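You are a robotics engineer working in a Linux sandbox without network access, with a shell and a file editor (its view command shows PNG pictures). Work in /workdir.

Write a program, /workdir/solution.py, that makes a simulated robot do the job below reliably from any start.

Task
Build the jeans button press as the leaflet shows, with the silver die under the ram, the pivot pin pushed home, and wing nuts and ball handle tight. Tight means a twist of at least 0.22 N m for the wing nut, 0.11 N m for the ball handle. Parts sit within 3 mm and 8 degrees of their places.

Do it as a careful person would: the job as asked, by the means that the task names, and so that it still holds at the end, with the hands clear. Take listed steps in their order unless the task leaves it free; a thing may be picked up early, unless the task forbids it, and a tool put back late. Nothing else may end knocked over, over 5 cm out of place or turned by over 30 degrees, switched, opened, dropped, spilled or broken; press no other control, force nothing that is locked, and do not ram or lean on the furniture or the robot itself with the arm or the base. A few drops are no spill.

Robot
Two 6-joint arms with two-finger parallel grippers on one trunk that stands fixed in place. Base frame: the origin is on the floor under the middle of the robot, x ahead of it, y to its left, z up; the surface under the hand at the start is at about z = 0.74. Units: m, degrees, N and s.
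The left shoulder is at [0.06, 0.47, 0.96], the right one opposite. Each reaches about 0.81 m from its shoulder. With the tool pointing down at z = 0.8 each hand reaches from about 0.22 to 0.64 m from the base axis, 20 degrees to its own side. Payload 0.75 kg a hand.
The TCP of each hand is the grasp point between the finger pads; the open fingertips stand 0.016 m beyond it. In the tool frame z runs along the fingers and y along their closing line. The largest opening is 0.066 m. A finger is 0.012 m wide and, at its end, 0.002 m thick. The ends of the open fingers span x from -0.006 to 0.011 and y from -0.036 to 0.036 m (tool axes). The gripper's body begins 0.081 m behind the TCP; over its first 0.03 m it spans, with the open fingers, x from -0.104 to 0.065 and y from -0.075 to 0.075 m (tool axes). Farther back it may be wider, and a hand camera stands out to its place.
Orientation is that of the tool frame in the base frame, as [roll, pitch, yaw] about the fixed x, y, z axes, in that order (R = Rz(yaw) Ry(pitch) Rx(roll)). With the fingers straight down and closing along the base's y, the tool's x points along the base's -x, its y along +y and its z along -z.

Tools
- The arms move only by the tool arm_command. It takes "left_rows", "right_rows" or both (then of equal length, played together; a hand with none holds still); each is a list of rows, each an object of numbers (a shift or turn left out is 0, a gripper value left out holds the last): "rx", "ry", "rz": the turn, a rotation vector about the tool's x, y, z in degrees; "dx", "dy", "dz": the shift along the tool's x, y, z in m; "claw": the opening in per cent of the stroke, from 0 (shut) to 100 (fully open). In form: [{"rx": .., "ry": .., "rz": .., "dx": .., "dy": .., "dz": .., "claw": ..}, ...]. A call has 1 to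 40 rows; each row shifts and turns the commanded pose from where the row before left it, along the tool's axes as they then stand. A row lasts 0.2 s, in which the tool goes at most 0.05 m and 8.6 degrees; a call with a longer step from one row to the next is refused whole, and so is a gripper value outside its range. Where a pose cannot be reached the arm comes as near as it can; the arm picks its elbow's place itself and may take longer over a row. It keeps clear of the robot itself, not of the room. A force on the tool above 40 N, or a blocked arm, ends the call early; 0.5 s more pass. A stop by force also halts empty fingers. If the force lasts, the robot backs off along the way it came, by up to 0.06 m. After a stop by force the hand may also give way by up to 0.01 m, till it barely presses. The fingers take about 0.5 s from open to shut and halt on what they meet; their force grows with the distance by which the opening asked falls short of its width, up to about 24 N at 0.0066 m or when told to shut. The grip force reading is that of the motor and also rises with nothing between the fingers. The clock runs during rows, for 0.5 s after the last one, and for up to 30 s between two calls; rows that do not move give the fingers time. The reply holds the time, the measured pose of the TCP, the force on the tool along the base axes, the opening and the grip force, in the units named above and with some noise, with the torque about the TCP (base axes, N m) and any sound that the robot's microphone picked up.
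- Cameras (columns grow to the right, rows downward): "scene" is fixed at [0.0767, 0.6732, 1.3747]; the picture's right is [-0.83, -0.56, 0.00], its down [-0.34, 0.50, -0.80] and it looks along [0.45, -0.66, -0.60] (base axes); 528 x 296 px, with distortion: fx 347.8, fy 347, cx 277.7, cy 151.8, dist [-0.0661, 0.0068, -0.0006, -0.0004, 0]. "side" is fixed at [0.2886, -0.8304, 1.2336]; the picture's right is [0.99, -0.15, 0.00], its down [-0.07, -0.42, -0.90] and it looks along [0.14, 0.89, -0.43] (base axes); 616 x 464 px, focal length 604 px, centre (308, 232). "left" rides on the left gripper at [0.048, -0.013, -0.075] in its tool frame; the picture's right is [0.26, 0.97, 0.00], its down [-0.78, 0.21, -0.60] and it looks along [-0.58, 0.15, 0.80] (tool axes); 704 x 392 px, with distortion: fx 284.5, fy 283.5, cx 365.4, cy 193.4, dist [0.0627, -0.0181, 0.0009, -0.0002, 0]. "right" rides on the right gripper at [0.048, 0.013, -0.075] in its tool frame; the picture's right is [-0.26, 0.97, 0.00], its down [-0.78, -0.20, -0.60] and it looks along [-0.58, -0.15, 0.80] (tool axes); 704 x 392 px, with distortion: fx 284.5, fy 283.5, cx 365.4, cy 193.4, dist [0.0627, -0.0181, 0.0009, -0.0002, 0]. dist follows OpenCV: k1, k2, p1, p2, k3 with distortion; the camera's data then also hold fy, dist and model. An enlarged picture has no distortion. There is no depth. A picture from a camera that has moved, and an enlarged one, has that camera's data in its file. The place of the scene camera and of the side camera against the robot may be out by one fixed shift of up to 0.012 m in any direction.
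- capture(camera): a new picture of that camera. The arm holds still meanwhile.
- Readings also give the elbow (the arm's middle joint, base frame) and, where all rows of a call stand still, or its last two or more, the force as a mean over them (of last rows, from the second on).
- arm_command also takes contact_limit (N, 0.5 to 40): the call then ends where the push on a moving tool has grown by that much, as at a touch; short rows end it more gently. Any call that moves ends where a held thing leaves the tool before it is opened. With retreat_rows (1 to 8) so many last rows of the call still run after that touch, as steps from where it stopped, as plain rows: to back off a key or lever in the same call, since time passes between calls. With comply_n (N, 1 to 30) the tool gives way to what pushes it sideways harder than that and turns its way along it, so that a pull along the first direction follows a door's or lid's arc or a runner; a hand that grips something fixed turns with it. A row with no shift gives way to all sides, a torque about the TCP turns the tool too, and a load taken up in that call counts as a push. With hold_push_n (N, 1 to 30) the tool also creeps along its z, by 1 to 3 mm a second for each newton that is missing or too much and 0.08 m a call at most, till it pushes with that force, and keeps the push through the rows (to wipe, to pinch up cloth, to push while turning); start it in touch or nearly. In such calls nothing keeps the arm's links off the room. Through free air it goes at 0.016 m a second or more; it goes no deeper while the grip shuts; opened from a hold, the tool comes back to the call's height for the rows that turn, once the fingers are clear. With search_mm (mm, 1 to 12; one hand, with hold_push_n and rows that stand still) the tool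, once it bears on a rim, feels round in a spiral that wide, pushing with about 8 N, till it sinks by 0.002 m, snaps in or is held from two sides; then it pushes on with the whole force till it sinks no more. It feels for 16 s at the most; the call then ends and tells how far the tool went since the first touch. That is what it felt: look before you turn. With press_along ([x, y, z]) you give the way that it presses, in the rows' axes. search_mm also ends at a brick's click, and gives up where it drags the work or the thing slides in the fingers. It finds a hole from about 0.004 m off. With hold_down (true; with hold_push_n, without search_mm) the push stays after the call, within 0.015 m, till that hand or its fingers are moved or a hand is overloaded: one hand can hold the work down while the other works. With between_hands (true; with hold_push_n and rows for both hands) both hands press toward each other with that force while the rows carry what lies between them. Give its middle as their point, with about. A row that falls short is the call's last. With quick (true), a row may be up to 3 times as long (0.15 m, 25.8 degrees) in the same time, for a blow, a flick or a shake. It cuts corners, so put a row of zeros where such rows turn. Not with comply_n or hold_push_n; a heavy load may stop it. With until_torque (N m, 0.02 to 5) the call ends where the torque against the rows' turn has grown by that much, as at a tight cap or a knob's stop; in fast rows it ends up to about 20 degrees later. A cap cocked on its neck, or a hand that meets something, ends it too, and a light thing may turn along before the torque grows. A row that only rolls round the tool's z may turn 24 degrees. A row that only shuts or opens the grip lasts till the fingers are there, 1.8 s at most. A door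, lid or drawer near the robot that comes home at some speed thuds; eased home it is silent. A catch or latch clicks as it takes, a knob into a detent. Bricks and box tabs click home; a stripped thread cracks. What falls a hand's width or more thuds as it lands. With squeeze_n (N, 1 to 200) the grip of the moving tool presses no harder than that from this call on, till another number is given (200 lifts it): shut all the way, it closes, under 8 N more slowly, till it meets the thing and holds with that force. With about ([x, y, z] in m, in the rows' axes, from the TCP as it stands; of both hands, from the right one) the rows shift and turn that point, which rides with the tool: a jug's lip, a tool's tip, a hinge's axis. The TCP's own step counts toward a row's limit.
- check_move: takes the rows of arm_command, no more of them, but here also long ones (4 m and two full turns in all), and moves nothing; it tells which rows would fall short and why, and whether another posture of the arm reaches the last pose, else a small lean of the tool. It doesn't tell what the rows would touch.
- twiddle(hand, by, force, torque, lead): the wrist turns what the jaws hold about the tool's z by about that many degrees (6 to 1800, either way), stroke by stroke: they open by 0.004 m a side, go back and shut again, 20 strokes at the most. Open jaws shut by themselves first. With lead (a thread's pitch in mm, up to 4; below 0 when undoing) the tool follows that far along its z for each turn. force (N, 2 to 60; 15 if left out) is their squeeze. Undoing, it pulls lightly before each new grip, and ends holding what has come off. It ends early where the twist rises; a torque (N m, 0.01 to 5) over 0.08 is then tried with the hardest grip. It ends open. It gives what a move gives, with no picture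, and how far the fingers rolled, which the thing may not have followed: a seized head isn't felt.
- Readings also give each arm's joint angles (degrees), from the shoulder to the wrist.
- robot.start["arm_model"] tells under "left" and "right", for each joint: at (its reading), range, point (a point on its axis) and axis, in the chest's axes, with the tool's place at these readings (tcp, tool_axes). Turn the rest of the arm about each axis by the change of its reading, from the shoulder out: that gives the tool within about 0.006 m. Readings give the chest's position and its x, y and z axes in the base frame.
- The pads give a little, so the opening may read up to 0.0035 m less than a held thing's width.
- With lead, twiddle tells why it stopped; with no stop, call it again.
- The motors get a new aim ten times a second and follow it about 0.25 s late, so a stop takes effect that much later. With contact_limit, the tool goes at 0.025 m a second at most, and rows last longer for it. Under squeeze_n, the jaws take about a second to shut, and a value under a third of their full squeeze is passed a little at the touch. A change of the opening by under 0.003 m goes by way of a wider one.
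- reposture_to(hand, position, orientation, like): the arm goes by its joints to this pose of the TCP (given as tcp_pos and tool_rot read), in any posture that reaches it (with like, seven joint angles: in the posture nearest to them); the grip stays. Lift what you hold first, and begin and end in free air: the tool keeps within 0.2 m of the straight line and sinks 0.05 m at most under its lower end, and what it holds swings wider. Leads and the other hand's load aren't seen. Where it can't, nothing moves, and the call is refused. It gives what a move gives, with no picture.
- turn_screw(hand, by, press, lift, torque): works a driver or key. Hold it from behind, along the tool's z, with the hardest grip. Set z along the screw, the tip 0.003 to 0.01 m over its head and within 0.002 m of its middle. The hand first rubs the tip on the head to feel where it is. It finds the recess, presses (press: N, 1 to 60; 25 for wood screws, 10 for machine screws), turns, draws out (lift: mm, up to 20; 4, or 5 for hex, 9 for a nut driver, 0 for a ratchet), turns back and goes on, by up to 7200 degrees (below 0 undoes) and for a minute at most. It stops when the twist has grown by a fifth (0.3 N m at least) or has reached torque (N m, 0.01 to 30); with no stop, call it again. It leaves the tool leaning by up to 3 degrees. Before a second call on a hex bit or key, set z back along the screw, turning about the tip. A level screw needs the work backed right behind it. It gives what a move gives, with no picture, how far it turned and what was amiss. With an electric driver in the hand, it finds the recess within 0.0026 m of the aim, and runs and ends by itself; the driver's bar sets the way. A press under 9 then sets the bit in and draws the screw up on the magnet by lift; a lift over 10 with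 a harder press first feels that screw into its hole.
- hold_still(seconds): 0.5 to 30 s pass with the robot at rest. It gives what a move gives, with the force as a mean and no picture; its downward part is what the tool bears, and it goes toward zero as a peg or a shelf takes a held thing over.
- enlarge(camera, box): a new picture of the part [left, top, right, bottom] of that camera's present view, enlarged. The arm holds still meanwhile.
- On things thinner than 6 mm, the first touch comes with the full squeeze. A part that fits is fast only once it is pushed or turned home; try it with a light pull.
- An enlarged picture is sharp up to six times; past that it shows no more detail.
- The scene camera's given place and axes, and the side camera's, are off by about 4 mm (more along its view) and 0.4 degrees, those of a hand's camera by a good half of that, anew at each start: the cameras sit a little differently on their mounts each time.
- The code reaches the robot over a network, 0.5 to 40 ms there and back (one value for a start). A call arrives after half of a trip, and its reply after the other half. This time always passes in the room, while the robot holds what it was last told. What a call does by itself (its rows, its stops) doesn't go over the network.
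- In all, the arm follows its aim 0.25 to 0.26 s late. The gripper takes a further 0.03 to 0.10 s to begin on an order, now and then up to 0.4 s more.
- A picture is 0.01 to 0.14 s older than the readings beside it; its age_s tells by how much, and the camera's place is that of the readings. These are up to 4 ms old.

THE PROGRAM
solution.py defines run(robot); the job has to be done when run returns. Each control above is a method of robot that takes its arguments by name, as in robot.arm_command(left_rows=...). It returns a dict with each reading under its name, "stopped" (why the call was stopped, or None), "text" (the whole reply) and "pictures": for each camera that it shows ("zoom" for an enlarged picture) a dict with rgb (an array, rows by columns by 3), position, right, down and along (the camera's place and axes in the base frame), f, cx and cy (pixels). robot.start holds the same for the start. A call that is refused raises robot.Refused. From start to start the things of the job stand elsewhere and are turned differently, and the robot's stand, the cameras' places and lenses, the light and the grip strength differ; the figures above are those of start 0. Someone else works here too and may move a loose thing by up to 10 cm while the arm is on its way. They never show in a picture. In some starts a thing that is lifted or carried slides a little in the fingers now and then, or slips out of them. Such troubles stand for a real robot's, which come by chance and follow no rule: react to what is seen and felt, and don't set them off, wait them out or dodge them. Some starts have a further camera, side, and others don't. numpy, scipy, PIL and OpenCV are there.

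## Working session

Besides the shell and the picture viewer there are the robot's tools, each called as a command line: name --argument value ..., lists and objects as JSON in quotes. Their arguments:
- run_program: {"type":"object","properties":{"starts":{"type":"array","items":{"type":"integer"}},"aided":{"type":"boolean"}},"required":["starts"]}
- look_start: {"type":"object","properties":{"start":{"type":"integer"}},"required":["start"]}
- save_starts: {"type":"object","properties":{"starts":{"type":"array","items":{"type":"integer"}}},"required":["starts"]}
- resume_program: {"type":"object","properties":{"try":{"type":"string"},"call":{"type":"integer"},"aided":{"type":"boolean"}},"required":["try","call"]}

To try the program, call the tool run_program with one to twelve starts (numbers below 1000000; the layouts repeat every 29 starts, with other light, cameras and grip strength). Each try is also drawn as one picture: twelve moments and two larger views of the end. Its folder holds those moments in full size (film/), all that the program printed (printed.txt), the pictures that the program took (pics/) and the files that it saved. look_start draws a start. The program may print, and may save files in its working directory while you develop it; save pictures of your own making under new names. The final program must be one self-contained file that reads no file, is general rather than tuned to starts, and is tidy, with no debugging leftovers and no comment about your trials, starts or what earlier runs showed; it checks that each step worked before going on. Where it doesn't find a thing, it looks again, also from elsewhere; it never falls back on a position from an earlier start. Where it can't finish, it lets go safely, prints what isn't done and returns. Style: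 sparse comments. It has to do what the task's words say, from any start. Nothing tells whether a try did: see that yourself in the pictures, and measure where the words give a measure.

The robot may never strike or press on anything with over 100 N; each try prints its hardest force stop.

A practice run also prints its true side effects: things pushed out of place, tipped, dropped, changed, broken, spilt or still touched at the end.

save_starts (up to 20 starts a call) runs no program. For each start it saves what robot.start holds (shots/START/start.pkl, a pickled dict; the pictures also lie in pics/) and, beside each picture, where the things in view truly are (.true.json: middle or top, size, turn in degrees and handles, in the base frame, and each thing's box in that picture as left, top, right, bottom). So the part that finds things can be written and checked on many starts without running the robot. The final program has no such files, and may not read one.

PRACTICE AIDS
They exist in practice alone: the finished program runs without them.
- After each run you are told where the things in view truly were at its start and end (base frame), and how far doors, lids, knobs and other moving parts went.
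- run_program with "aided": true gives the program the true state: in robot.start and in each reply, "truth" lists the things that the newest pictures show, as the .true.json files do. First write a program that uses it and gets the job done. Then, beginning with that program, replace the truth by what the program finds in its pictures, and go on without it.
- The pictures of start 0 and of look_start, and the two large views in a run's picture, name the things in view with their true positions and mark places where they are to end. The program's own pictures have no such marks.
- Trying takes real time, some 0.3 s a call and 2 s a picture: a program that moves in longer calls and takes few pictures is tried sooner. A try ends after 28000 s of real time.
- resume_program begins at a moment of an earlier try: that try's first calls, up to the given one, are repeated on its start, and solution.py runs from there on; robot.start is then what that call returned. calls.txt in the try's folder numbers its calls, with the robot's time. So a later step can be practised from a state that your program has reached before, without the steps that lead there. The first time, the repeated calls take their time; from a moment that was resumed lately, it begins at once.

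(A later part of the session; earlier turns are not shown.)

```bash
cd /workdir && sed -n 520,742p src/job.py
```

```text
            chance *= 1 - 0.8 * caught(side @ (offset + met))
            self.hover(arm, shifted(P, -way * (seat.depth + 0.006)) @ inv(G), way)
        raise Setback('the %s does not go in' % part.kind)

    def push_in(self, arm, part, P):
        """Takes a part that is past the rim on toward P; returns whether it is in far enough to be let go."""
        seat = part.seat
        P, lead = shifted(P, -seat.way * seat.short), seat.lead if part.kind in ('frame', 'lever') else arm.hold.centre
        if part.kind == 'pin':
            arm.slide(P @ inv(arm.held[1]), pace=0.004, free=False)
        patience, allowed = {'pin': (2, 0.015), 'frame': (5, 0.0045)}.get(part.kind, (8, 0.003))
        return self.press(arm, P, seat.way, lead, 0 if seat.short else 0.0015, patience) < allowed

    def start_thread(self, arm, part, P):
        """Turns the held part on its stud as far as the arm can, with a light push; returns whether the thread has caught."""
        now = arm.tool @ arm.held[1]
        S = matched(shifted(P, UP * (now[2, 3] - P[2, 3] - 0.0015)), now)
        path = arc(self.space(arm, part), S @ inv(arm.held[1]), arm.q, S, arm.stance.opening, 24)
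        note('  start thread', len(path) * 6)
        if path:
            arm.drive(path, pace=0.014, free=False)
        part.turns = len(path) * ARC / (2 * math.pi)
        return self.threaded(arm, part)

    def threaded(self, arm, part):
        """Pulls lightly: a part on its thread stays where it is, or brings along what it is screwed to."""
        seat, G, ball = part.seat, arm.held[1], part.kind == 'ball'
        start, stud, lever, frame = arm.tool, seat.P[:3, 3], self.scene.lever, self.scene.frame
        if ball:
            start = shifted(start, UP * max(stud[2] + seat.short - (start @ G)[2, 3], 0))
            arm.slide(start, pace=0.004, free=False)
            target, hinge, turns = lever, lever.seat.lead + UP * 0.01, (0.3, 2, 2)
        else:
            target, hinge, turns = frame, apply(inv(frame.T), stud) * (-1.4, 0, 0), (0.4, 1, 0.3)

        def found(view, starts, shift):
            blockers = [(part.shape, view.tool @ G, 0.001)] + [(frame.shape, frame.T, 0)] * ball
            fits = [fit_shape([view], target.shape, T, leeway(shift, turns, T[:3, :3]), 0.0015, blockers, 400, hinge) for T in starts]
            return max(fits, key=lambda fit: fit[1])

        first, centre = arm.look(), apply(target.T, hinge)
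        before = found(first, [turned(target.T, centre, UP * yaw * DEG) for yaw in ((0, -1, 1, -2, 2, -3, 3) if ball else (0,))], 0.7)[0]
        start, tip, way, pull = arm.tool, apply(before @ inv(target.T), stud), UP, UP * 0.008
        if ball:
            way, side = unit(np.cross(tip - first.T[:3, 3], before[:3, 0])), lever.seat.P[:3, 1]
            off = (tip - lever.seat.P[:3, 3]) @ side
            pull = max((UP * rise + side * np.clip(aside, -0.004 - off, 0.004 - off) for rise in (0.006, 0.009) for aside in (-0.005, 0.005)),
                       key=lambda pull: abs(pull @ way))
        arm.slide(shifted(start, pull), pace=0.004, free=False)
        if ball:
            arm.settle(shifted(start, pull), 0.0015, G[:3, 3], 3)
        moved = (arm.tool @ G - start @ G)[:3, 3]
        caught = not ball and moved[2] < 0.0018
        note('  pull', pull * 1e3, 'moved', moved * 1e3, 'seen', moved @ way * 1e3)
        if not caught and abs(moved @ way) > 0.0015:
            swing = np.cross(tip - centre, moved) / np.sum((tip - centre) ** 2)
            after, share, count = found(arm.look(), [turned(before, centre, swing * k) for k in (0, 0.5, 1)], 0.4)
            followed = (apply(after @ inv(before), tip) - tip) @ way / (moved @ way)
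            caught = share > 0.35 and followed > 0.5
            note('  followed', followed, share, count)
        tell(part.kind)
        if caught:
            arm.slide(start, pace=0.004, free=False)
        return caught

    def press(self, arm, P, way, lead, beyond, patience=2):
        """Moves the held part on toward P till it is there or stuck; returns how far it is short."""
        T, point, stalls, trace = P @ inv(arm.held[1]), apply(arm.held[1], lead), 0, []
        side = np.linalg.svd([way])[2][1:]
        for _ in range(50):
            shift, turn = arm.miss(T, point)
            gap = shift @ way
            trace.append('%.1f/%.1f' % (np.linalg.norm(shift - way * gap) * 1e3, gap * 1e3))
            if gap < 0.0005 - beyond or stalls > (1 if gap < 0.0015 else 2 if gap < 0.0025 else patience):
                break
            sway = 0.003 * (stalls > 2) * np.array([math.cos(2.4 * stalls), math.sin(2.4 * stalls)]) @ side
            arm.nudge(0.5 * (shift - way * gap) + sway + way * np.clip(0.6 * gap, 0.0018, 0.005 if stalls < 2 else 0.003), 0.5 * turn,
                      point, weights(0.5, 1, way, 0.7, 0.6 if arm.heavy else 2), False, 0.75)
            stalls = stalls + 1 if gap - arm.miss(T, point)[0] @ way < 0.0004 else 0
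        note('  press', ' '.join(trace), 'turn', np.degrees(turn))
        return gap

    def release(self, arm):
        part, G = arm.held
        T = arm.tool
        opening = self.widest(arm, [T, shifted(T, -T[:3, 2] * 0.02)], arm.stance.opening, part)
        part.T, part.doubtful, arm.held = T @ G, True, None
        arm.resync()
        arm.jaws(opening)
        note('  let go', (arm.tool[:3, 3] - T[:3, 3]) * 1e3, opening * 1e3)
        self.withdraw(arm, arm.hold.entry)

    def put_down(self, part, stance):
        arm = stance.hold.arm
        arm.stance = stance
        self.go(arm, stance.q_over)
        with contextlib.suppress(Setback):
            self.gauge(arm)
        G = arm.held[1]
        P = stance.P if part.kind in SPINS else matched(stance.P, arm.tool @ G)
        T = P @ inv(G)
        if arm.line(T) is None or self.space(arm, part).gap(T, arm.width) < -0.002:
            T = shifted(stance.T, UP * (apply(stance.P, part.shape.corners)[:, 2].min() - apply(stance.T @ G, part.shape.corners)[:, 2].min()))
        self.hover(arm, T, -UP)
        self.press(arm, T @ G, -UP, stance.hold.centre, 0.001)
        self.release(arm)
        part.T = P
        if not self.verify(arm, part):
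            raise Setback('the %s has not stayed as it was put down' % part.kind)

    def fetch(self, part):
        """Brings the part to just before its seat; returns the arm."""
        for _ in range(5):
            pick, put, last = plan_transfer(self.scene, self.arms, part, part.seat.station(part.seat.P))
            self.pick(part, pick)
            if last:
                put.hold.arm.stance = put
                self.go(put.hold.arm, put.q_over)
                return put.hold.arm
            self.put_down(part, put)
            part.failed.pop()
        raise Setback('no way to bring the %s to its place' % part.kind)

    def insert(self, part):
        arm = self.fetch(part)
        self.feed(arm, part)
        self.leave_seated(arm, part)

    def leave_seated(self, arm, part):
        """Lets go of a part on its seat, and makes sure that it is there."""
        if arm.held:
            self.release(arm)
        seat = part.seat
        part.T, part.doubtful = seat.P if SPINS.get(part.kind) == 1 else matched(seat.P, part.T), False
        if part.kind in TIGHT or part.kind == 'pin':
            part.T = shifted(part.T, -seat.way * seat.short)
        if part.kind != 'pin':
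            self.confirm(arm, part)
        part.built = True
        tell(part.kind)

    def stage(self):
        """Moves parts out from where the press will stand in the way of the hands."""
        goals = {self.scene.base: self.scene.base.T}
        for part in self.scene.parts:
            P = goals[part.seat.target] @ part.seat.local
            if len(goals) > 1 and part.T is not None:
                coming = np.vstack([apply(T, other.shape.skin) for other, T in goals.items()][1:])
                move = plan_transfer(self.scene, self.arms, part, part.seat.station(P), coming)
                if move:
                    note('=== staging', part.kind)
                    self.pick(part, move[0])
                    self.put_down(part, move[1])
                    part.failed.pop()
            goals[part] = P

    def let_go(self):
        """After a setback: puts down what is held and gets the fingers clear."""
        for arm in self.arms:
            if arm.parked:
                continue
            arm.resync()
            part = arm.held and arm.held[0]
            if part:
                with contextlib.suppress(Halted):
                    arm.jaws(0)
                part.T, part.doubtful = arm.tool @ arm.held[1], True
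                if arm.width > 0.001:
                    self.set_aside(arm, part)
                    continue
                arm.held = None
            if self.space(arm).gap(arm.tool, arm.width) < 0.015:
                arm.jaws(self.widest(arm, [arm.tool], arm.width + 0.008 * (arm.width > 0.001)))
                self.withdraw(arm)
            if part and np.linalg.norm(part.T[:3, 3] - part.seat.P[:3, 3]) < part.seat.depth + 0.025:
                with contextlib.suppress(Setback):
                    self.leave_seated(arm, part)

    def set_aside(self, arm, part):
        stance = arm.stance
        way, off = unit(stance.rise), stance.P[:3, 3] + stance.rise - part.T[:3, 3]
        if off @ way > 0 and np.linalg.norm(np.cross(off, way)) < 0.03:
            if part.kind in TIGHT and np.linalg.norm(part.T[:3, 3] - part.seat.P[:3, 3]) < 0.01 and self.threaded(arm, part):
                return self.leave_seated(arm, part)
            self.lift(arm, way * (off @ way))
        self.put_down(part, plan_put(self.scene, part, arm))


class Builder(Handler):
    """Builds the press."""

    def axis(self, part):
        return pose(part.seat.P[:3, :3], part.T[:3, 3])

    def watch(self, arm, part, reach=0.005):
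        """Measures a part on its stud."""
        seat, nut = part.seat, part.kind == 'wing nut'
        starts = [at(part.T, 0, 0, 0, rot_z(spin * DEG)) for spin in range(15, 180, 15) if nut]
        starts += [matched(at(seat.P, 0, y, z), part.T) for y in ((0,) if nut else (0, -5, 5)) for z in (0, 3, 6)]
        T, share, count = self.refit(arm, part, leeway((2, 2, 1), (0.4, 0.4, 12)), reach, starts, 0.62 if nut else 0.5)
        if share > 0.38:
            part.T = matched(pose(seat.P[:3, :3], T[:3, 3]), T)
            note('  watch: off', (T[:3, 3] - seat.P[:3, 3]) * 1e3)
        elif count >= 45:
            part.built = False
            self.confirm(arm, part)
            part.built = True
            raise Setback('the %s was not to be seen from the hand that turns it' % part.kind)

    def come_to(self, arm, part, q, opening):
        """Brings an arm near a part on its stud, and measures that part from there."""
        self.use(arm)
        self.go(arm, q)
        arm.jaws(opening)
        self.aim(arm, part.seat.target, part.centre)
        self.watch(arm, part, 0.005 if part.kind == 'wing nut' else 0.008)

    def enter(self, ball, orbit, spin):
        """Brings the open fingers round the ball."""
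        arm, T = orbit.arm, orbit.pose(self.axis(ball), spin)
        self.come_to(arm, ball, arm.solve(shifted(T, -T[:3, 2] * 0.035), orbit.joints(self.axis(ball), spin))[0], orbit.hold.width + SLACK)
        self.reach(arm, orbit.pose(self.axis(ball), spin), 0.035)
```

```bash
cd /workdir && cat src/plan.py
```

```text
class Hold:
    """One way to have a part in the fingers; G is the part's pose in the tool's frame."""

    def __init__(self, arm, kind, grip, pitch, flip):
        centre, axis, width, depth, self.price = grip
        y = unit(axis)
        z = rot(y * pitch) @ ((0, 1, 0) if y[2] else -UP)
        R = np.column_stack([np.cross(y * flip, z), y * flip, z])
        self.G = inv(pose(R, (centre - R @ (3.2, 0, 16.5 - depth)) / 1000))
        self.arm, self.kind, self.grip, self.pitch, self.flip = arm, kind, grip, pitch, flip
        self.centre, self.width = np.divide(centre, 1000), width / 1000
        self.corners = np.vstack([fingers(round(width) + 6).corners, palm(-arm.sign).corners])

    def resembles(self, other):
        return (self.arm, self.grip, self.flip) == (other.arm, other.grip, other.flip) and abs(self.pitch - other.pitch) < 15 * DEG

    def fits(self):
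        own, shut = apply(self.G, SHAPES[self.kind].skin), fingers(round(self.width * 1000) + 3)
        return min(shape.gap(own + (0, 0, back)).min() for shape in (shut, palm(-self.arm.sign)) for back in (0, 0.01, 0.025)) > 0

    def entry(self):
        """How far back the fingers are clear of the part."""
        own = apply(self.G, SHAPES[self.kind].skin)
        return max(0.04, 0.028 - own[np.abs(own[:, :2]).max(1) < 0.04, 2].min())


def holds(arm, kind):
    pitches = range(-170 if kind in ('frame', 'lever') else 0, 181, 10)
    return [Hold(arm, kind, grip, pitch * DEG, flip) for grip in GRIPS[kind] for pitch in pitches for flip in (1, -1)]


def strain(arm, T, near=None):
    """How awkward one pose or many are for fine work; about 1 near a limit."""
    q, stretch, spare = arm.solve(T, near)
    bend, rise = np.abs(q[..., 4]), T[..., 2, 2]
    cost = ((np.maximum(np.maximum(stretch - 0.54, 0.27 - stretch), 0) / 0.045) ** 2 + (np.maximum(30 * DEG - bend, 0) / (18 * DEG)) ** 2
            + (np.maximum(14 * DEG - spare, 0) / (10 * DEG)) ** 2 + 0.5 * (1 + rise) + 0.05 * q[..., 3] ** 2)
    return np.where((bend < 5 * DEG) | (spare < 1 * DEG) | (stretch > 0.595) | (stretch < 0.16) | (rise > 0.2), np.inf, cost)


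class Stance:
    """The arm with a hold on a part that lies at P: it comes along its fingers and leaves by rise, or the other way round."""

    def __init__(self, hold, P, rise, slack):
        self.hold, self.P, self.rise, self.opening = hold, P, rise, hold.width + 2 * slack
        self.T = P @ inv(hold.G)
        self.entry, self.lifted = shifted(self.T, -self.T[:3, 2] * hold.entry), shifted(self.T, rise)
        self.q = hold.arm.solve(self.T)[0]
        self.q_entry, self.q_lifted = (hold.arm.ik(T, self.q) for T in (self.entry, self.lifted))
        self.q_over = self.q_lifted
        if hold.kind == 'frame' and self.q_lifted is not None:
            self.q_lifted = hold.arm.turned_to(self.q[:3] - (0, 0, rise[2] / Chain.FORE), self.T[:3, :3], self.q)
            self.q_over = hold.arm.solve(shifted(self.T, 0.6 * rise), self.q)[0] - np.radians([0, 3, 0, 0, 0, 0])

    def widen(self, P):
        """Opens the fingers so far that they pass a part that lies askew at P; False if they cannot."""
        own = apply(inv(self.T) @ P, SHAPES[self.hold.kind].skin)
        while self.opening < STROKE - 0.002:
            if min(fingers(round(self.opening * 1000)).gap(own + (0, 0, back)).min() for back in (0, 0.008, 0.02)) > 0.003:
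                return True
            self.opening += 0.003
        return False

    def price(self, space):
        """What narrow gaps and an awkward way in or out cost."""
        hold = self.hold
        if not hold.fits or any(q is None or np.abs(q - self.q).max() > 0.8 for q in (self.q_entry, self.q_lifted, self.q_over)):
            return math.inf
        gap = space.forearm(self.q)
        for T, opening in ((self.T, self.opening), (self.T, hold.width), (self.entry, self.opening),
                           (between(self.T, self.entry, 0.4), self.opening), (self.lifted, hold.width)):
            gap = min(gap, space.gap(T, opening))
            if gap < 0.0003:
                return math.inf
        toil = max(hold.arm.toil(self.q, (hold.kind, hold.G)) - 0.92, 0)
        return 1.5 * (max(0.006 - gap, 0) / 0.005) ** 2 + 0.3 * min(float(strain(hold.arm, self.lifted, self.q)), 10) + 4 * toil


class Station:
    """A place where a part is picked up or put down: the poses that will do, and the cost of each hold on each."""

    def __init__(self, P, rise, spins, slack, price=0.0, seat=None):
        self.P, self.rise, self.slack, self.price, self.seat = P, np.asarray(rise, float), slack, price, seat
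        self.poses = [P @ pose(rot_z(2 * math.pi * k / spins)) for k in range(spins)]
        self.prices, self.plain = [0.0] * spins, spins
        self.stances = {}

    def loosen(self, askew=False):
        """Adds grips that are a little high; with askew also those that turn the lever as the fingers shut."""
        for height in (0.0015, 0.003):
            self.poses += [shifted(P, UP * height) for P in self.poses[:self.plain]]
            self.prices += [0.8 + 500 * height] * self.plain
        centre = apply(self.P, np.divide(GRIPS['lever'][0][0], 1000))
        for yaw, roll, height in itertools.product((0, -15, 15, -25, 25, -35, 35, -45, 45) * askew, (0, -8, 8, -16, 16, -24, 24), (0, 2)):
            P = turned(turned(self.P, centre, self.P[:3, 0] * roll * DEG), centre, UP * yaw * DEG)
            self.poses.append(shifted(P, UP * (height + abs(roll) / 10) / 1000))
            self.prices.append(1 + (yaw / 25) ** 2 + (roll / 14) ** 2 + height)
        return self

    def rate(self, grips, spaces):
        self.spaces, self.costs = spaces, []
        for arm, group in itertools.groupby(grips, lambda hold: hold.arm):
            group = list(group)
            T = np.array(self.poses)[None] @ np.array([inv(hold.G) for hold in group])[:, None]
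            cost = strain(arm, T) + np.array([hold.price for hold in group])[:, None] + self.prices
            lowest = (T[..., 2, :3] @ np.array([hold.corners.T for hold in group])).min(-1) + T[..., 2, 3]
            cost[lowest < spaces[arm].scene.level(self.P[:3, 3])] = np.inf
            if self.seat:
                ray = T[..., :3, :3] @ unit((0, 0, 0.012) - arm.lens[:3, 3])
                cost += 0.8 * (1 - np.abs(ray @ unit(self.rise)))
            self.costs.append(cost)
        self.costs = np.vstack(self.costs)
        return self

    def check(self, grips, h):
        """Checks the cheapest pose for a hold against the room; returns its stance if that had been done before."""
        k, hold = int(self.costs[h].argmin()), grips[h]
        if (h, k) in self.stances:
            return self.stances[h, k]
        space = self.spaces[hold.arm]
        stance = self.stances[h, k] = Stance(hold, self.poses[k], self.rise, self.slack)
        if k >= 3 * self.plain and not (stance.widen(self.P) and space.gap_of(SHAPES[hold.kind], stance.P, False) > 0.004):
            self.costs[h, k] = math.inf
        else:
            self.costs[h, k] += stance.price(space)
        if self.seat and self.costs[h, k] < math.inf:
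            self.costs[h, k] += self.seat(stance, space)
        return None


def cheapest_chain(stations, grips, fewest, most):
    """The cost of the best way from the first station to the last in so many legs, and its first pick and put."""
    least = np.array([station.costs.min(1) for station in stations])
    prices, last = np.array([station.price for station in stations]), len(stations) - 1
    no_first_put, no_pick = np.zeros(least.shape), np.zeros(least.shape)

    @functools.lru_cache(None)
    def linked(source, goal, h):
        hold, ends = grips[h], (stations[source].check(grips, h).q_lifted, stations[goal].check(grips, h).q_over)
        return hold.kind != 'frame' or stations[source].spaces[hold.arm].carry(*ends, hold, hold.G) is not None

    while True:
        spent, layers = np.r_[0, np.full(last, np.inf)], []
        for legs in range(1, most + 1):
            picked = spent[:, None] + least + no_pick
            put = picked.min(0) + least + prices[:, None] + (no_first_put if legs == 1 else 0)
            layers.append((put[last].min() if legs >= fewest else math.inf, picked.argmin(0), put.argmin(1)))
            spent = np.r_[np.inf, put[1:last].min(1), np.inf]
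        count = int(np.argmin([layer[0] for layer in layers]))
        if layers[count][0] == math.inf:
            return math.inf, None, None
        chain, k = [], last
        for _, source, hold in layers[count::-1]:
            chain.insert(0, (source[hold[k]], k, hold[k]))
            k = chain[0][0]
        ends = [(last, chain[-1][2])] + [(k, h) for *both, h in chain for k in both]
        unchecked = next(((k, h) for k, h in ends if stations[k].check(grips, h) is None), None)
        if unchecked:
            least[unchecked] = stations[unchecked[0]].costs[unchecked[1]].min()
            continue
        source, goal, h = next((leg for leg in chain[::-1] if not linked(*leg)), (None,) * 3)
        if source is None:
            return (layers[count][0], *(stations[k].check(grips, chain[0][2]) for k in chain[0][:2]))
        (no_pick[source] if source else no_first_put[goal])[h] = math.inf


def free_stations(scene, kind, space):
    """Stations on free parts of the board at which a part can be put down to be gripped anew."""
    shape, found = SHAPES[kind], []
    taken = cKDTree(space.points[:, :2])
    for way, price in PAUSES[kind]:
        count = 1 if way == (0, 0) and kind not in SPINS else 18
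        for yaw in np.arange(count) * 2 * math.pi / count:
            P = scene.board.T @ lying(kind, way, yaw)
            foot = apply(P, shape.skin)[:, :2]
            foot = foot[np.unique(np.round(foot / 0.008), axis=0, return_index=True)[1]]
            for xs, ys in itertools.product(*CELLS):
                places = np.array(list(itertools.product(xs, ys))) / 100
                room = np.minimum(taken.query(foot + places[:, None], distance_upper_bound=0.05)[0].min(1), 0.05)
                room[np.any(np.abs(foot + places[:, None] - scene.board.T[:2, 3]) > (0.205, 0.335), (1, 2))] = 0
                if room.max() > 0.014:
                    station = Station(shifted(P, (*places[room.argmax()], 0)), UP * LIFT, SPINS.get(kind, 12 if count > 1 else 24),
                                      0.005, 2.5 + price + 0.012 / room.max())
                    found.append(station.loosen() if price > 2 else station)
    return found


def plan_transfer(scene, arms, part, goal, coming=None):
    """The first pick and put on a part's way to the goal station, and whether that put is the last.

    With coming, the points of what is yet to be built: the move that gets the part out from behind it, or None if it can stay.
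    """
    points = scene.points(part)
    now = {arm: Space(scene, arm, points) for arm in arms}
    later = now if coming is None else {arm: Space(scene, arm, np.vstack([points, coming])) for arm in arms}
    grips = [hold for arm in arms for hold in holds(arm, part.kind)]
    for hold in grips:
        hold.price += 1.2 * sum(hold.resembles(other) for other in part.failed)

    def start(spaces):
        return Station(part.T, UP * LIFT, SPINS.get(part.kind, 24), 0.005).loosen(part.kind == 'lever').rate(grips, spaces)

    first = start(later)
    cost, pick, put = cheapest_chain([first, goal.rate(grips, later)], grips, 1, 1)
    if cost > 5.5:
        pauses = [station.rate(grips, later) for station in free_stations(scene, part.kind, later[arms[0]])]
        cost, pick, put = cheapest_chain([first] + pauses + [goal], grips, 1, 3)
        if coming is not None:
            sooner, pick, put = cheapest_chain([start(now)] + pauses + [goal], grips, 2, 3)
            note('stage?', part.kind, cost, sooner)
            if sooner < cost - 0.2:
                return pick, put, False
    if coming is not None:
        return None
    if pick is None:
        raise Setback('no way to grip the ' + part.kind)
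    note('plan', part.kind, pick.hold.arm.side, pick.hold.grip[:2], round(pick.hold.pitch / DEG), pick.hold.flip, cost, put in goal.stances.values())
    return pick, put, put in goal.stances.values()


def plan_put(scene, part, arm):
    """A stance at which a held part can be put down out of the way."""
    spaces, hold = {arm: Space(scene, arm, scene.points(part))}, arm.hold
    stations = [station.rate([hold], spaces) for station in free_stations(scene, part.kind, spaces[arm])]
    while True:
        station = min(stations, key=lambda station: station.costs.min() + station.price, default=None)
        if station is None or station.costs.min() == math.inf:
            raise Setback('no place to put the %s down' % part.kind)
        stance = station.check([hold], 0)
        if stance and (not arm.heavy or spaces[arm].carry(arm.q, stance.q_over, hold, arm.held[1])):
            return stance
        if stance:
            station.costs.flat[station.costs.argmin()] = math.inf


ARC = 6 * DEG
SLACK = 0.012
# The openings at which the fingers drive the wings and pass them, and how far the wings then lag behind the tool.
DRIVING, PASSING, LAG = 0.021, 0.043, 52 * DEG


def arc(space, T, q, S, opening, steps, margin=0.003):
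    """Joint waypoints that take the tool from T clockwise round the z axis of S as far as there is room."""
    path = []
    for k in range(1, steps + 1):
        U = turned(T, S[:3, 3], -S[:3, 2] * k * ARC)
        before, q = q, space.arm.ik(U, q, 0.59)
        if q is None or np.abs(q - before).max() > 0.4 or abs(q[4]) < 14 * DEG or min(space.gap(U, opening), space.forearm(q)) < margin:
            break
        path.append(q)
    return path


class Orbit:
    """An arc round the ball's axis along which an arm can turn it with one hold: from the spin high down to low."""

    def __init__(self, hold, high, path, price):
        self.hold, self.arm, self.path, self.price = hold, hold.arm, path, price
        self.high, self.low = high, high - ARC * (len(path) - 1)

    @property
    def twist(self):
        """The torque about the vertical: the mean of two ways to reckon it."""
        return (self.arm.torque[2] - self.arm.twist / self.arm.told[2, 2]) / 2

    def pose(self, S, spin):
        return S @ pose(rot_z(spin)) @ inv(self.hold.G)

    def joints(self, S, spin):
        return self.arm.solve(self.pose(S, spin), self.path[int(np.clip((self.high - spin) / ARC, 0, len(self.path) - 1))])[0]

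    def way(self, S, start, end, skew=np.zeros(3)):
        """Joint waypoints between two spins; over the whole arc the axis shifts by skew."""
        return [self.joints(shifted(S, skew * (self.high - spin) / (self.high - self.low)), spin)
                for spin in np.linspace(start, end, 2 + int(abs(end - start) / ARC))[1:]]


def above(spaces, S):
    return [Space(space.scene, space.arm, space.points[space.points[:, 2] > S[2, 3] + 0.009]) for space in spaces]


def orbits(spaces, S):
    found = []
    for space, pitch, flip in itertools.product(above(spaces, S), (0, 6, 12, 18, 24, 30, 37, 45, 55), (1, -1)):
        hold = Hold(space.arm, 'ball', GRIPS['ball'][0], pitch * DEG, flip)
        poses = np.array([S @ pose(rot_z(-k * ARC)) @ inv(hold.G) for k in range(60)])
        cost, (q, stretch, spare) = strain(space.arm, poses), space.arm.solve(poses)
        _, far, left = space.arm.solve(poses @ pose(None, (0, 0, -0.035)))
        cost[(stretch > 0.587) | (far > 0.594) | (np.minimum(spare, left) < 4 * DEG)] = np.inf
        cost += [c < 4 and 4 * max(1.4 - 200 * min(space.gap(T, hold.width + SLACK), space.forearm(j)), 0) ** 2 for c, T, j in zip(cost, poses, q)]
        for limit in (1.5, 4):
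            linked = (np.abs(q - np.roll(q, -1, 0)).max(1) < 0.3) & (cost < limit) & np.roll(cost < limit, -1)
            for first in np.flatnonzero(linked & ~np.roll(linked, 1)):
                k = (first + np.arange(min(np.argmin(np.roll(linked, -first)), 50) + 1)) % 60
                if len(k) > 4:
                    found.append(Orbit(hold, -first * ARC, q[k], cost[k].mean() + 0.3 * cost[k].max() + 0.03 * max(pitch - 24, 0)))
    if not found:
        raise Setback('no way to turn the ball')
    return found


class Fork:
    """The parted fingers as a fork that drives a nut by its wings: the tool leans clear of the frame and rolls about its own axis."""

    HEIGHT, OPENING = 0.011, PASSING

    def __init__(self, arm, tilt, yaw):
        self.arm, self.tilt, self.yaw = arm, tilt, yaw
        self.lean = rot(rot_z(yaw)[:, 1] * tilt)
        self.high = self.low = self.price = None

    @property
    def twist(self):
        return self.arm.twist * math.cos(self.tilt)

    @property
    def spin(self):
        x = self.lean.T @ self.arm.tool[:3, 0]
        return self.low - 1 + (math.atan2(x[1], x[0]) - self.low + 1) % (2 * math.pi)

    def tips(self, opening):
        """How high the fingertips are in the mean, for the lower one to stay above the washer."""
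        return max(0.0045, (opening / 2 + 0.003) * math.sin(self.tilt))

    def point(self, opening):
        """The point of the tool that lies on the nut's axis."""
        return TIP - (0, 0, (self.HEIGHT - self.tips(opening)) / math.cos(self.tilt))

    def pose(self, S, spin, opening):
        R = self.lean @ rot_z(spin) * (1, -1, -1)
        return pose(R, S[:3, 3] + UP * self.HEIGHT - R @ self.point(opening))

    def joints(self, S, spin, opening=DRIVING):
        roll = self.arm.solve(self.pose(S, spin, opening), self.arm.q)[0][5]
        return self.arm.reaching(self.point(opening), S[:3, 3] + UP * self.HEIGHT, roll)

    def way(self, S, start, end, opening):
        return [self.joints(S, spin, opening) for spin in np.linspace(start, end, 2 + int(abs(end - start) / (22 * DEG)))]

    def wings(self, S):
        """The highest spin of the wings behind which the fingers can still close in."""
        return self.high + 42 * DEG - (self.high + 42 * DEG - heading(S)) % math.pi

    def awkwardness(self, poses, shunned):
        cost = np.max([strain(self.arm, poses @ pose(None, (0, 0, -back))) * share for back, share in ((0, 1), (0.035, 0.5))], 0)
        return cost + (self.tilt / (17 * DEG)) ** 2 + 2 * sum(
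            type(other) is type(self) and other.arm is self.arm and angle_between(self.lean, other.lean) < 0.15 for other in shunned)

    def narrowness(self, space, poses, q):
        return np.array([5 * max(1 - min(space.gap(T, self.OPENING), space.forearm(j)) / 0.0065, 0) ** 2 for T, j in zip(poses, q)])


class Wrench(Fork):
    """The fingers shut on the nut's hub, where the wings cannot slip past them; good for a short stroke from the spin high."""

    HEIGHT, OPENING = 0.006, 0.028

    def __init__(self, arm, tilt, yaw, high):
        super().__init__(arm, tilt, yaw)
        self.high, self.low = high, high - 80 * DEG

    def tips(self, opening):
        across, along = np.abs(self.lean @ rot_z(self.high))[2, :2]
        return 0.005 * across + max(0.0025, 0.009 * along + 0.001, (opening / 2 + 0.002) * along - 0.001)


def plan_fork(spaces, S, shunned):
    """The best fork with room for strokes of half a turn."""
    options, spins = [], -np.arange(36) * 10 * DEG
    for space, tilt, yaw in itertools.product(above(spaces, S), range(6, 40, 3), range(0, 360, 15)):
        fork = Fork(space.arm, tilt * DEG, yaw * DEG)
        poses = np.array([fork.pose(S, spin, PASSING) for spin in spins])
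        cost = fork.awkwardness(poses, shunned)
        options.append((cost.min(), cost, fork, space, poses))
    best, windows = None, (np.arange(36)[:, None] + np.arange(24)) % 36
    for least, cost, fork, space, poses in sorted(options, key=lambda option: option[0]):
        if least >= (best.price if best else math.inf):
            break
        q = space.arm.solve(poses)[0]
        cost += fork.narrowness(space, poses, q)
        prices = np.where(np.abs(np.diff(q[windows], axis=1)).max((1, 2)) < 0.4, cost[windows].max(1), np.inf)
        first = prices.argmin()
        fork.high, fork.low, fork.price = spins[first], spins[first] - 230 * DEG, prices[first]
        if fork.price < (best.price if best else least + 7):
            best = fork
    if best is None:
        raise Setback('no way to turn the wing nut')
    return best


def plan_wrench(spaces, S, shunned):
    """The best wrench for a nut whose wings stand as in S."""
    options, best = [], None
    for space, tilt, yaw, half in itertools.product(above(spaces, S), range(3, 34, 3), range(0, 360, 15), (0, math.pi)):
        wrench = Wrench(space.arm, tilt * DEG, yaw * DEG, heading(S) + half - 20 * DEG)
        poses = np.array([wrench.pose(S, spin, wrench.OPENING) for spin in np.linspace(wrench.high, wrench.low + 15 * DEG, 5)])
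        cost = wrench.awkwardness(poses, shunned) + (poses[0, 2, 1] / 0.3) ** 2 + 0.3 * space.arm.parked
        options.append((cost.max(), cost, wrench, space, poses))
    for least, cost, wrench, space, poses in sorted(options, key=lambda option: option[0]):
        if least >= (best.price if best else math.inf):
            break
        q = space.arm.solve(poses)[0]
        narrow = wrench.narrowness(space, poses, q)
        wrench.price = np.max(cost + narrow)
        if narrow.max() < 5 and np.abs(np.diff(q, axis=0)).max() < 0.5 and wrench.price < (best.price if best else math.inf):
            best = wrench
    if best is None:
        raise Setback('no way to tighten the wing nut')
    return best


def plan_pin(spaces, frame, pinch, short):
    """An arm, its pose in the frame's axes when it has got the pin home, and the joint angles from which it sets out.

    Its fingers span the pin's head and the far cheek beside the pin's tip, or without pinch stand shut behind the head.
    """
    options = []
    for space, pitch, flip in itertools.product(spaces, range(-90, 91, 10), (1, -1)):
        out = rot_y(pitch * DEG) @ UP
        y = unit(5 * out + (0, 46, 0)) * flip if pinch else np.cross(out, (0, flip, 0))
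        z = -unit(out - y * (out @ y))
        R = np.column_stack([np.cross(y, z), y, z])
        tip = (28, -9.5, 158.2) + 3.5 * out if pinch else (28, -40.5, 158.2) - 4 * out
        local = pose(R, tip / 1000 - R @ TIP)
        T = frame @ local
        first = shifted(T, -frame[:3, 1] * (short / 2 if pinch else short + 0.005))
        q = space.arm.ik(shifted(first, -T[:3, 2] * 0.04), space.arm.solve(T)[0])
        if q is not None and min(space.gap(first, STROKE * pinch), space.gap(T, STROKE * pinch), space.forearm(q)) > 0.001:
            options.append((float(strain(space.arm, T)) + (pitch / 90) ** 2, space.arm, local, q))
    if min([math.inf] + [option[0] for option in options]) == math.inf:
        raise Setback('no way to push the pin')
    return min(options, key=lambda option: option[0])[1:]
```

```bash
cd /workdir && cat src/arm.py
```

```text
MASS = {'frame': (0.55, (0.009, 0, 0.055)), 'ram': (0.1, (0, 0, 0.05)), 'lever': (0.12, (0.01, 0, 0.01))}
TIP = np.array([0.0032, 0, 0.0165])


class Setback(Exception):
    """A step did not work and has to be taken up again."""


class Halted(Setback):
    """A move was ended early by the robot."""


class Parted(Halted):
    """A move was ended because the fingers came away from something that they only touched."""


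def weights(across, tilt, way=UP, along=None, twist=None):
    """Weights for a shift and a turn that matter from so many mm and degrees on, across and along a way."""
    A, W = np.outer(way, way), np.zeros((6, 6))
    W[:3, :3] = ((np.eye(3) - A) / across + A / (along or across)) * 1000
    W[3:, 3:] = ((np.eye(3) - np.outer(UP, UP)) / tilt + np.outer(UP, UP) / (twist or tilt)) / DEG
    return W


class Arm:
    """One arm: its calibration against the board, and moves that allow for the joints' friction.

    The world's frame is the board's: its top is at BOARD_Z and its grid lines lie at multiples of GRID.
    """

    STICK = np.radians([0.2, 0.28, 0.35, 0.45, 0.35, 0.45])
    SPREAD = np.r_[np.full(6, 1.6 * DEG), np.full(3, 0.5 * DEG), np.full(3, 0.003), 0.1, 0.1, 0.005, 0.5 * DEG, 0.5 * DEG]

    def __init__(self, robot, side):
        self.robot, self.side = robot, side
        self.sign = 1 if side == 'left' else -1
        start = robot.start
        self.chain = Chain(np.round(np.add(start['arm_model'][side]['point'][1], start['chest position']), 3))
        self.take(start)
        self.aim = self.told
        self.lens = inv(self.told) @ View(start['pictures'][side]).told
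        self.bias = np.zeros(6)
        self.adopt(np.zeros(17))
        self.sightings, self.tip, self.grey = [], TIP, np.full(3, 110.0)
        self.learnt = np.zeros((2, 6))
        self.held = self.hold = self.stance = None
        self.in_step = self.parked = False

    def take(self, reply):
        side = self.side
        self.told = pose(Rotation.from_euler('xyz', reply[side + '_tool_rot'], degrees=True).as_matrix(), reply[side + '_tcp_pos'])
        q = np.radians(np.delete(reply[side + '_joint angles'], 2)) * [-self.sign, 1, 1, -self.sign, 1, -self.sign]
        T, axes, points = self.chain.frames(q)
        J = np.vstack([np.cross(axes, T[:3, 3] - points).T * 14, axes.T, np.eye(6)])
        miss = np.r_[(self.told[:3, 3] - T[:3, 3]) * 14, rotvec(self.told[:3, :3] @ T[:3, :3].T), np.zeros(6)]
        self.q = q + np.linalg.lstsq(J, miss, rcond=None)[0]
        self.width = reply[side + '_gripper_width']
        self.torque = np.array(reply[side + '_ft_torque'])

    def adopt(self, errors):
        """Takes these errors of the joints' zeros, the camera's turn and shift, and the arm's own shift and tilt."""
        self.errors = errors
        self.mount = pose(rot(errors[6:9]), errors[9:12])
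        self.stand = shifted(turned(np.eye(4), self.chain.shoulder, np.r_[errors[15:], 0]), errors[12:15])

    def fk(self, q):
        return self.stand @ self.chain.fk(q + self.errors[:6])

    def solve(self, T, near=None):
        """Joint readings for one pose or many, the stretch of the arm, and how far the joints are from their limits."""
        q, stretch = self.chain.solve(inv(self.stand) @ T, near)
        q = q - self.errors[:6]
        return q, stretch, np.minimum(q - Chain.LOW, Chain.HIGH - q).min(-1)

    def ik(self, T, near=None, reach=0.6):
        q, stretch, spare = self.solve(T, near)
        return q if 0.15 < stretch < reach and spare > 0 else None

    @property
    def heavy(self):
        return bool(self.held) and self.held[0].kind == 'frame'

    @property
    def twist(self):
        """The torque with which the tool rolls clockwise about its own axis."""
        return -self.torque @ self.told[:3, 2]

    @property
    def tool(self):
        return self.fk(self.q)

    def camera(self, q, told):
        return self.fk(q) @ self.mount @ inv(self.chain.fk(q)) @ nudge(told, -self.bias)

    def eye(self, tool):
        return tool @ self.mount @ self.lens

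    def facing(self, point, distance, yaw, slant, spin=0.0):
        """The tool's pose at which its camera sees the point above the fingers, looking toward yaw."""
        ray = rot_z(yaw) @ [math.sin(slant), 0, -math.cos(slant)]
        right = rot(ray * spin) @ rot_z(yaw)[:, 1]
        R = np.column_stack([right, np.cross(ray, right), ray]) @ rot([-0.38, 0, 0])
        return pose(R, point - ray * distance) @ inv(self.eye(np.eye(4)))

    def _seen(self, picture):
        view = View(picture)
        view.arm, view.q = self, self.q
        view.fingers = fingers(round(self.width * 1000))
        return self.locate(view)

    def locate(self, view):
        view.T = self.camera(view.q, view.told)
        view.tool = view.T @ inv(self.eye(np.eye(4)))
        view.blockers, view.grey = [(view.fingers, view.tool, 0.0005)], self.grey
        return view

    def look(self):
        return self._seen(self.robot.capture(camera=self.side)['pictures'][self.side])

    def outlook(self, tool):
        """The view that the camera would have from this pose of the tool."""
        view = View(self.robot.start['pictures'][self.side])
        view.T = self.eye(tool)
        return view

    def zoom(self, points, border=0.008):
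        """An enlarged picture of these points, or None if they are out of view."""
        whole = self.outlook(self.tool)
        px = whole.project(points)
        if not whole.inside(px).any():
            return None
        size = np.array([whole.w, whole.h])
        rim = border * whole.f[0] / np.linalg.norm(np.mean(points, 0) - whole.T[:3, 3])
        low, high = np.maximum(px.min(0) - rim, 0), np.minimum(px.max(0) + rim, size)
        half = size / 2 * np.clip(np.max((high - low) / size), 1 / 5, 1)
        centre = np.clip((low + high) / 2, half, size - half)
        return self.enlarged([*(centre - half), *(centre + half)])

    def enlarged(self, box):
        return self._seen(self.robot.enlarge(camera=self.side, box=[float(v) for v in box])['pictures']['zoom'])

    def _misses(self, errors):
        """How far the fingertips and the camera's poses are from where these errors put them."""
        self.adopt(errors)
        misses = [np.r_[TIP - apply(self.mount, self.tip), 0, 0, 0]]
        for q, told, T, _ in self.sightings:
            C = self.camera(q, told)
            misses.append(np.r_[T[:3, 3] - C[:3, 3], rotvec(T[:3, :3] @ C[:3, :3].T)])
        return np.array(misses)

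    def _solve(self, rounds, blur=0.0):
        """Fits the arm's errors to the sightings; blur is the further doubt about their place along the board."""
        errors = self.errors
        slopes = (self._misses(errors)[..., None] - np.stack([self._misses(errors + d * 1e-5) for d in np.eye(len(errors))], -1)) * 1e5
        noises = [np.eye(6) * 0.00025 ** 2] + [noise + np.diag([blur ** 2] * 2 + [0] * 4) for *_, noise in self.sightings]
        for gate in rounds:
            H, pull = np.diag(self.SPREAD ** -2), -errors / self.SPREAD ** 2
            misses = self._misses(errors)
            misses[1:, :2] = (misses[1:, :2] + GRID / 2) % GRID - GRID / 2
            for miss, noise, J in zip(misses, noises, slopes):
                W = np.linalg.inv(noise)
                W = W / (1 + miss @ W @ miss / gate)
                H, pull = H + J.T @ W @ J, pull + J.T @ W @ miss
            errors = errors + np.linalg.solve(H, pull)
        self.adopt(errors)

    def shift(self, x, y):
        self.adopt(self.errors + np.r_[np.zeros(12), x, y, 0, 0, 0])

    def sight(self, view):
        """Notes where the board's grid puts the camera of this picture."""
        found = fit_grid(view, view.T)
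        if found is not None:
            noise = 6 * np.linalg.inv(found[1] + np.eye(6)) + np.diag([0.0003] * 3 + [0.06 * DEG] * 3) ** 2
            self.sightings.append((view.q, view.told, found[0], noise))
        return found is not None

    def calibrate(self, views):
        """Works out the arm's errors, up to whole squares, from pictures of the board made with open fingers."""
        self.gauge_lens(views)
        if sum(self.sight(view) for view in views) < 5:
            raise Setback('the board is not to be seen')
        self._solve((1e5, 1e3, 100, 30), blur=1.0)
        phases = np.exp(2j * np.pi / GRID * self._misses(self.errors)[1:, :2])
        self.shift(*np.angle(phases.sum(0)) * GRID / (2 * np.pi))
        self._solve((30, 30), blur=0.003)
        self._solve((100, 30, 30))
        self._solve((30, 30))
        self.grey = np.median(np.vstack([ground_colours(view) for view in views if not view.dist.any()]), 0)

    def gauge_lens(self, views):
        """Takes the camera's place on the hand, and the bias of its readings, from pictures made at rest."""
        due = [self.chain.fk(view.q) @ self.lens for view in views]
        A = np.vstack([np.hstack([T[:3, :3], np.eye(3)]) for T in due] + [0.3 * np.eye(6)])
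        misses = [np.column_stack([view.told[:3, 3] - T[:3, 3], rotvec(view.told[:3, :3] @ T[:3, :3].T)]) for view, T in zip(views, due)]
        x = np.linalg.lstsq(A, np.vstack(misses + [np.zeros((6, 2))]), rcond=None)[0]
        self.lens, self.bias = self.lens @ pose(rot(x[:3, 1]), x[:3, 0]), x[3:].T.ravel()
        mounted = [copy.copy(view) for view in views if not view.dist.any()]
        for view in mounted:
            view.T, view.blockers = self.lens, []
        self.tip = apply(fit_shape(mounted, fingers(66.5), np.eye(4), leeway(4, 0.4), 0.005, pivot=TIP)[0], TIP)

    def turned_to(self, limb, R, near):
        """The joint angles with this waist, shoulder and elbow at which the tool's axes are R, or None."""
        T = self.fk(np.r_[limb, 0, 0, 0])
        return self.ik(pose(R, T[:3, 3] + (R[:, 2] - T[:3, 2]) * Chain.HAND), near, 0.605)

    def toil(self, q, held):
        """The shoulder's load as a share of what it is sure to lift."""
        return -self.band(q, held)[0, 1] / (4.55 * DEG) + self.learnt[0, 1] / (4.55 * DEG)

    def band(self, q, held=None):
        """How far the aim must lead each joint to turn it backward and forward."""
        T, axes, points = self.chain.frames(q)
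        out = np.cross(axes[1], UP)
        elbow, wrist, tip = (np.array([points[2], points[3], T[:3, 3]]) - points[0]) @ out
        weight = 4.7 * elbow + 5.5 * (wrist - elbow) + 1.3 * (tip - wrist)
        sag = np.zeros(6)
        if held or self.held:
            kind, G = held or (self.held[0].kind, self.held[1])
            mass, centre = MASS.get(kind, (0.02, (0, 0, 0)))
            sag = np.sum(np.cross(apply(T @ G, centre) - points, UP * 9.8 * mass) * axes, 1)
        edges = np.radians([[-0.13, -weight, -0.55, 0, -0.25, -0.1], [0.13, 0.45 - 0.35 * weight, -0.05, 0, 0.05, 0.1]])
        return edges + sag / [[1e9, 74, 170, 32, 75, 15], [1e9, 210, 280, 32, 75, 15]] + self.learnt

    def order(self, aim):
        """Gives the motors these angles; for short ways only."""
        self.aim = self.chain.fk(aim)
        like = np.insert(np.degrees(aim) * [-self.sign, 1, 1, -self.sign, 1, -self.sign], 2, 0)
        try:
            self._call(self.robot.reposture_to, hand=self.side, position=self.aim[:3, 3].tolist(), like=like.tolist(),
                       orientation=Rotation.from_matrix(self.aim[:3, :3]).as_euler('xyz', degrees=True).tolist())
        except Parted:
            self.order(aim)
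        self.in_step = True

    def resync(self):
        self.order(self.q + self.band(self.q).mean(0))

    def _call(self, control, **arguments):
        try:
            reply = control(**arguments)
            self.take(reply)
            reason = reply['stopped']
        except self.robot.Refused as refusal:
            reason = 'refused: %s' % refusal
        if reason:
            self.aim, self.in_step = self.chain.fk(self.q + self.band(self.q).mean(0)), False
            raise (Parted if 'left the tool' in reason and not self.held else Halted)(reason)

    def _send(self, rows, **options):
        for first in range(0, len(rows), 40):
            self._call(self.robot.arm_command, **{self.side + '_rows': rows[first:first + 40]}, **options)

    def _rows_to(self, q, longest):
        start, goal, rows = self.aim, self.chain.fk(q), []
        count = 1 + int(max(np.linalg.norm(goal[:3, 3] - start[:3, 3]) / 0.048, angle_between(start, goal) / longest))
        for k in range(count):
            T = between(start, goal, (k + 1) / count)
            step = inv(self.aim) @ T
            rows.append(dict(zip(('dx', 'dy', 'dz', 'rx', 'ry', 'rz'), np.r_[step[:3, 3], np.degrees(rotvec(step[:3, :3]))].tolist())))
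            self.aim = T
        return rows

    def drive(self, path, pace=0.03, free=True, rest=False, opening=None, corners=False, **options):
        """Follows joint waypoints at pace m a row. In free air the friction is learnt; rest takes the strain off at the end."""
        if not self.in_step:
            self.resync()
        first = last = self.q
        way, rows, longest = np.full(6, 0.5), [], (25 if options.get('quick') else 8.4) * DEG
        if 'until_torque' in options:
            # The first row tells about which axis the torque is felt.
            rows, self.aim = [{'rz': 2.5}], self.aim @ pose(rot_z(2.5 * DEG))
        for goal in path:
            A, B = self.chain.fk(last), self.chain.fk(goal)
            turn = max(angle_between(A, B), np.abs(goal - last).max() * 0.7)
            count = 1 + int(max(np.linalg.norm(B[:3, 3] - A[:3, 3]) / pace, turn / min(0.9 * longest, pace * 5)))
            before, way = way, np.where(np.abs(goal - last) > 0.02 * DEG, goal > last, way)
            for k in range(0 if corners or before[1] == 0.5 else 1, count + 1):
                q = last + (goal - last) * k / count
                low, high = self.band(q)
                rows += self._rows_to(q + low + (high - low) * way, longest)
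            first, last = last, goal
        rows += [{}]
        if rest:
            rows += self._rows_to(last + (low + high) / 2, longest)
        if opening is not None:
            rows[0]['claw'] = min(100.0, 100 * opening / STROKE)
        try:
            self._send(rows, **options)
        except Parted:
            if 'until_torque' in options:
                raise
            nearest = int(np.argmin(np.abs(np.array(path) - self.q).max(1)))
            return self.drive(path[nearest:], pace, False, rest, opening, corners, **options)
        if free:
            self._learn(first, last, way, 0.3 if rest else 0.6)

    def _learn(self, first, goal, way, gain):
        T, axes, points = self.chain.frames(self.q)
        short = goal - self.q
        short[:3] = np.linalg.solve(np.cross(axes, T[:3, 3] - points)[:3].T, self.chain.fk(goal)[:3, 3] - T[:3, 3])
        short = np.clip(short, -0.8 * DEG, 0.8 * DEG)
        self.learnt[:, 3:] += 0.12 * short[3:] * (abs(goal[4]) > 0.4)
        for j in range(3):
            if way[j] != 0.5:
                self.learnt[int(way[j]), j] += short[j] * gain * (1 if abs(goal[j] - first[j]) > 0.2 * DEG else 0.5)

    def line(self, T, start=None, q=None):
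        """Joint waypoints of a straight way to T, or None."""
        start, q = (self.tool, self.q) if start is None else (start, q)
        count = 1 + int(max(np.linalg.norm(T[:3, 3] - start[:3, 3]) / 0.012, angle_between(start, T) / (6 * DEG)))
        path = []
        for k in range(count):
            before, q = q, self.ik(between(start, T, (k + 1) / count), q, 0.604)
            if q is None or np.abs(q - before).max() > 0.6:
                return None
            path.append(q)
        return path

    def slide(self, T, **options):
        path = self.line(T)
        if path is None:
            raise Halted('out of reach')
        self.drive(path, **options)

    def reaching(self, point, goal, roll):
        """Joint angles with this roll that bring a point of the tool to a nearby goal, mostly by the wrist and without the shoulder."""
        q, shares = np.r_[self.q[:5], roll], np.array([0.25, 0, 0.5, 1, 1, 0])
        for _ in range(3):
            T, axes, points = self.chain.frames(q)
            J = np.cross(axes, apply(T, point) - points).T * shares
            q = q + shares * (J.T @ np.linalg.solve(J @ J.T + 1e-4 * np.eye(3), goal - apply(self.fk(q), point)))
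        return q

    def levers(self, point, q=None):
        """How a point of the tool shifts and turns with each joint."""
        T, axes, points = self.chain.frames(self.q if q is None else q)
        return np.vstack([np.cross(axes, apply(T, point) - points).T, axes.T])

    def fitted(self, T, point, joints):
        """The joint angles that bring a point of the tool to its place in T by these joints alone; the tool may lean."""
        q, care = self.q.copy(), weights(0.2, 2, twist=0.2)
        for _ in range(5):
            A = (care @ self.levers(point, q))[:, joints]
            q[joints] += np.linalg.solve(A.T @ A + np.eye(len(joints)) / (15 * DEG) ** 2, A.T @ care @ np.r_[self.miss(T, point, q)])
        return q

    def ease(self, change, resting):
        """Shifts the joints' aims and gives them time to creep there, while one joint rests."""
        aim = self.chain.solve(self.aim, self.q)[0] + change
        aim[resting] = self.q[resting] + self.band(self.q)[:, resting].mean()
        self.order(aim)
        self._call(self.robot.hold_still, seconds=1)

    def step(self, change, free=True, keep=0.5):
        """Turns the joints a little; keep is the share of their last shortfall that is still pushed for."""
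        before, (low, high) = self.q, self.band(self.q)
        aim, sign = self.chain.solve(self.aim, before)[0], np.sign(change) * (np.abs(change) > 0.02 * DEG)
        edge = np.where(sign > 0, high, low)
        lead = change + keep * sign * np.maximum(sign * (aim - before - edge), 0)
        aim = np.where(sign == 0, aim, before + edge + lead)
        self.order(aim)
        left = (lead - self.q + before) * sign
        moved = (self.q - before) * sign > 0.4 * self.STICK
        gain = free * np.where(moved, 0.35, 0.3 * (left > self.STICK)) * np.abs(sign)
        self.learnt[(sign > 0).astype(int), np.arange(6)] += gain * sign * np.clip(left, -0.6 * DEG, 0.6 * DEG)

    def nudge(self, shift, turn, point, weights, free=True, keep=0.5):
        """Shifts and turns the tool a little about a point, with the joints whose sticking matters least."""
        A, wanted = weights @ self.levers(point), weights @ np.r_[shift, turn]
        lag = self.chain.solve(self.aim, self.q)[0] - self.q
        low, high = self.band(self.q)
        options = []
        for moving in itertools.product((0, 1), (0, 1), (0, 1), (0, 1), (0, 1), (1,)):
            B = A * moving
            change = np.linalg.solve(B.T @ B + np.eye(6) / (3 * DEG) ** 2, B.T @ wanted)
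            slack = np.maximum(np.where(change > 0, high - lag, lag - low), 0)
            doubt = (0.3 * self.STICK) ** 2 + (0.12 * slack) ** 2 + (self.heavy and change[1] < 0) * np.eye(6)[1]
            options.append((np.sum((B @ change - wanted) ** 2) + np.sum(B * B, 0) @ doubt, change))
        self.step(min(options[1:], key=lambda option: option[0])[1], free, keep)

    def miss(self, T, point, q=None):
        """The shift of a point of the tool, and the turn, that would bring it to T."""
        now = self.fk(self.q if q is None else q)
        return apply(T, point) - apply(now, point), rotvec(T[:3, :3] @ now[:3, :3].T)

    def settle(self, T, within=0.001, point=(0.003, 0, 0.012), tries=8):
        """Corrects till the given point of the tool is that near its place in T."""
        for _ in range(tries):
            shift, turn = self.miss(T, point)
            if np.linalg.norm(shift) < within:
                return True
            self.nudge(shift * min(1, 0.008 / np.linalg.norm(shift)), turn, point, weights(0.5, 0.8))
        return False

    def jaws(self, opening, squeeze=200):
        self._send([{'claw': min(100.0, 100 * opening / STROKE)}], squeeze_n=squeeze)
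```

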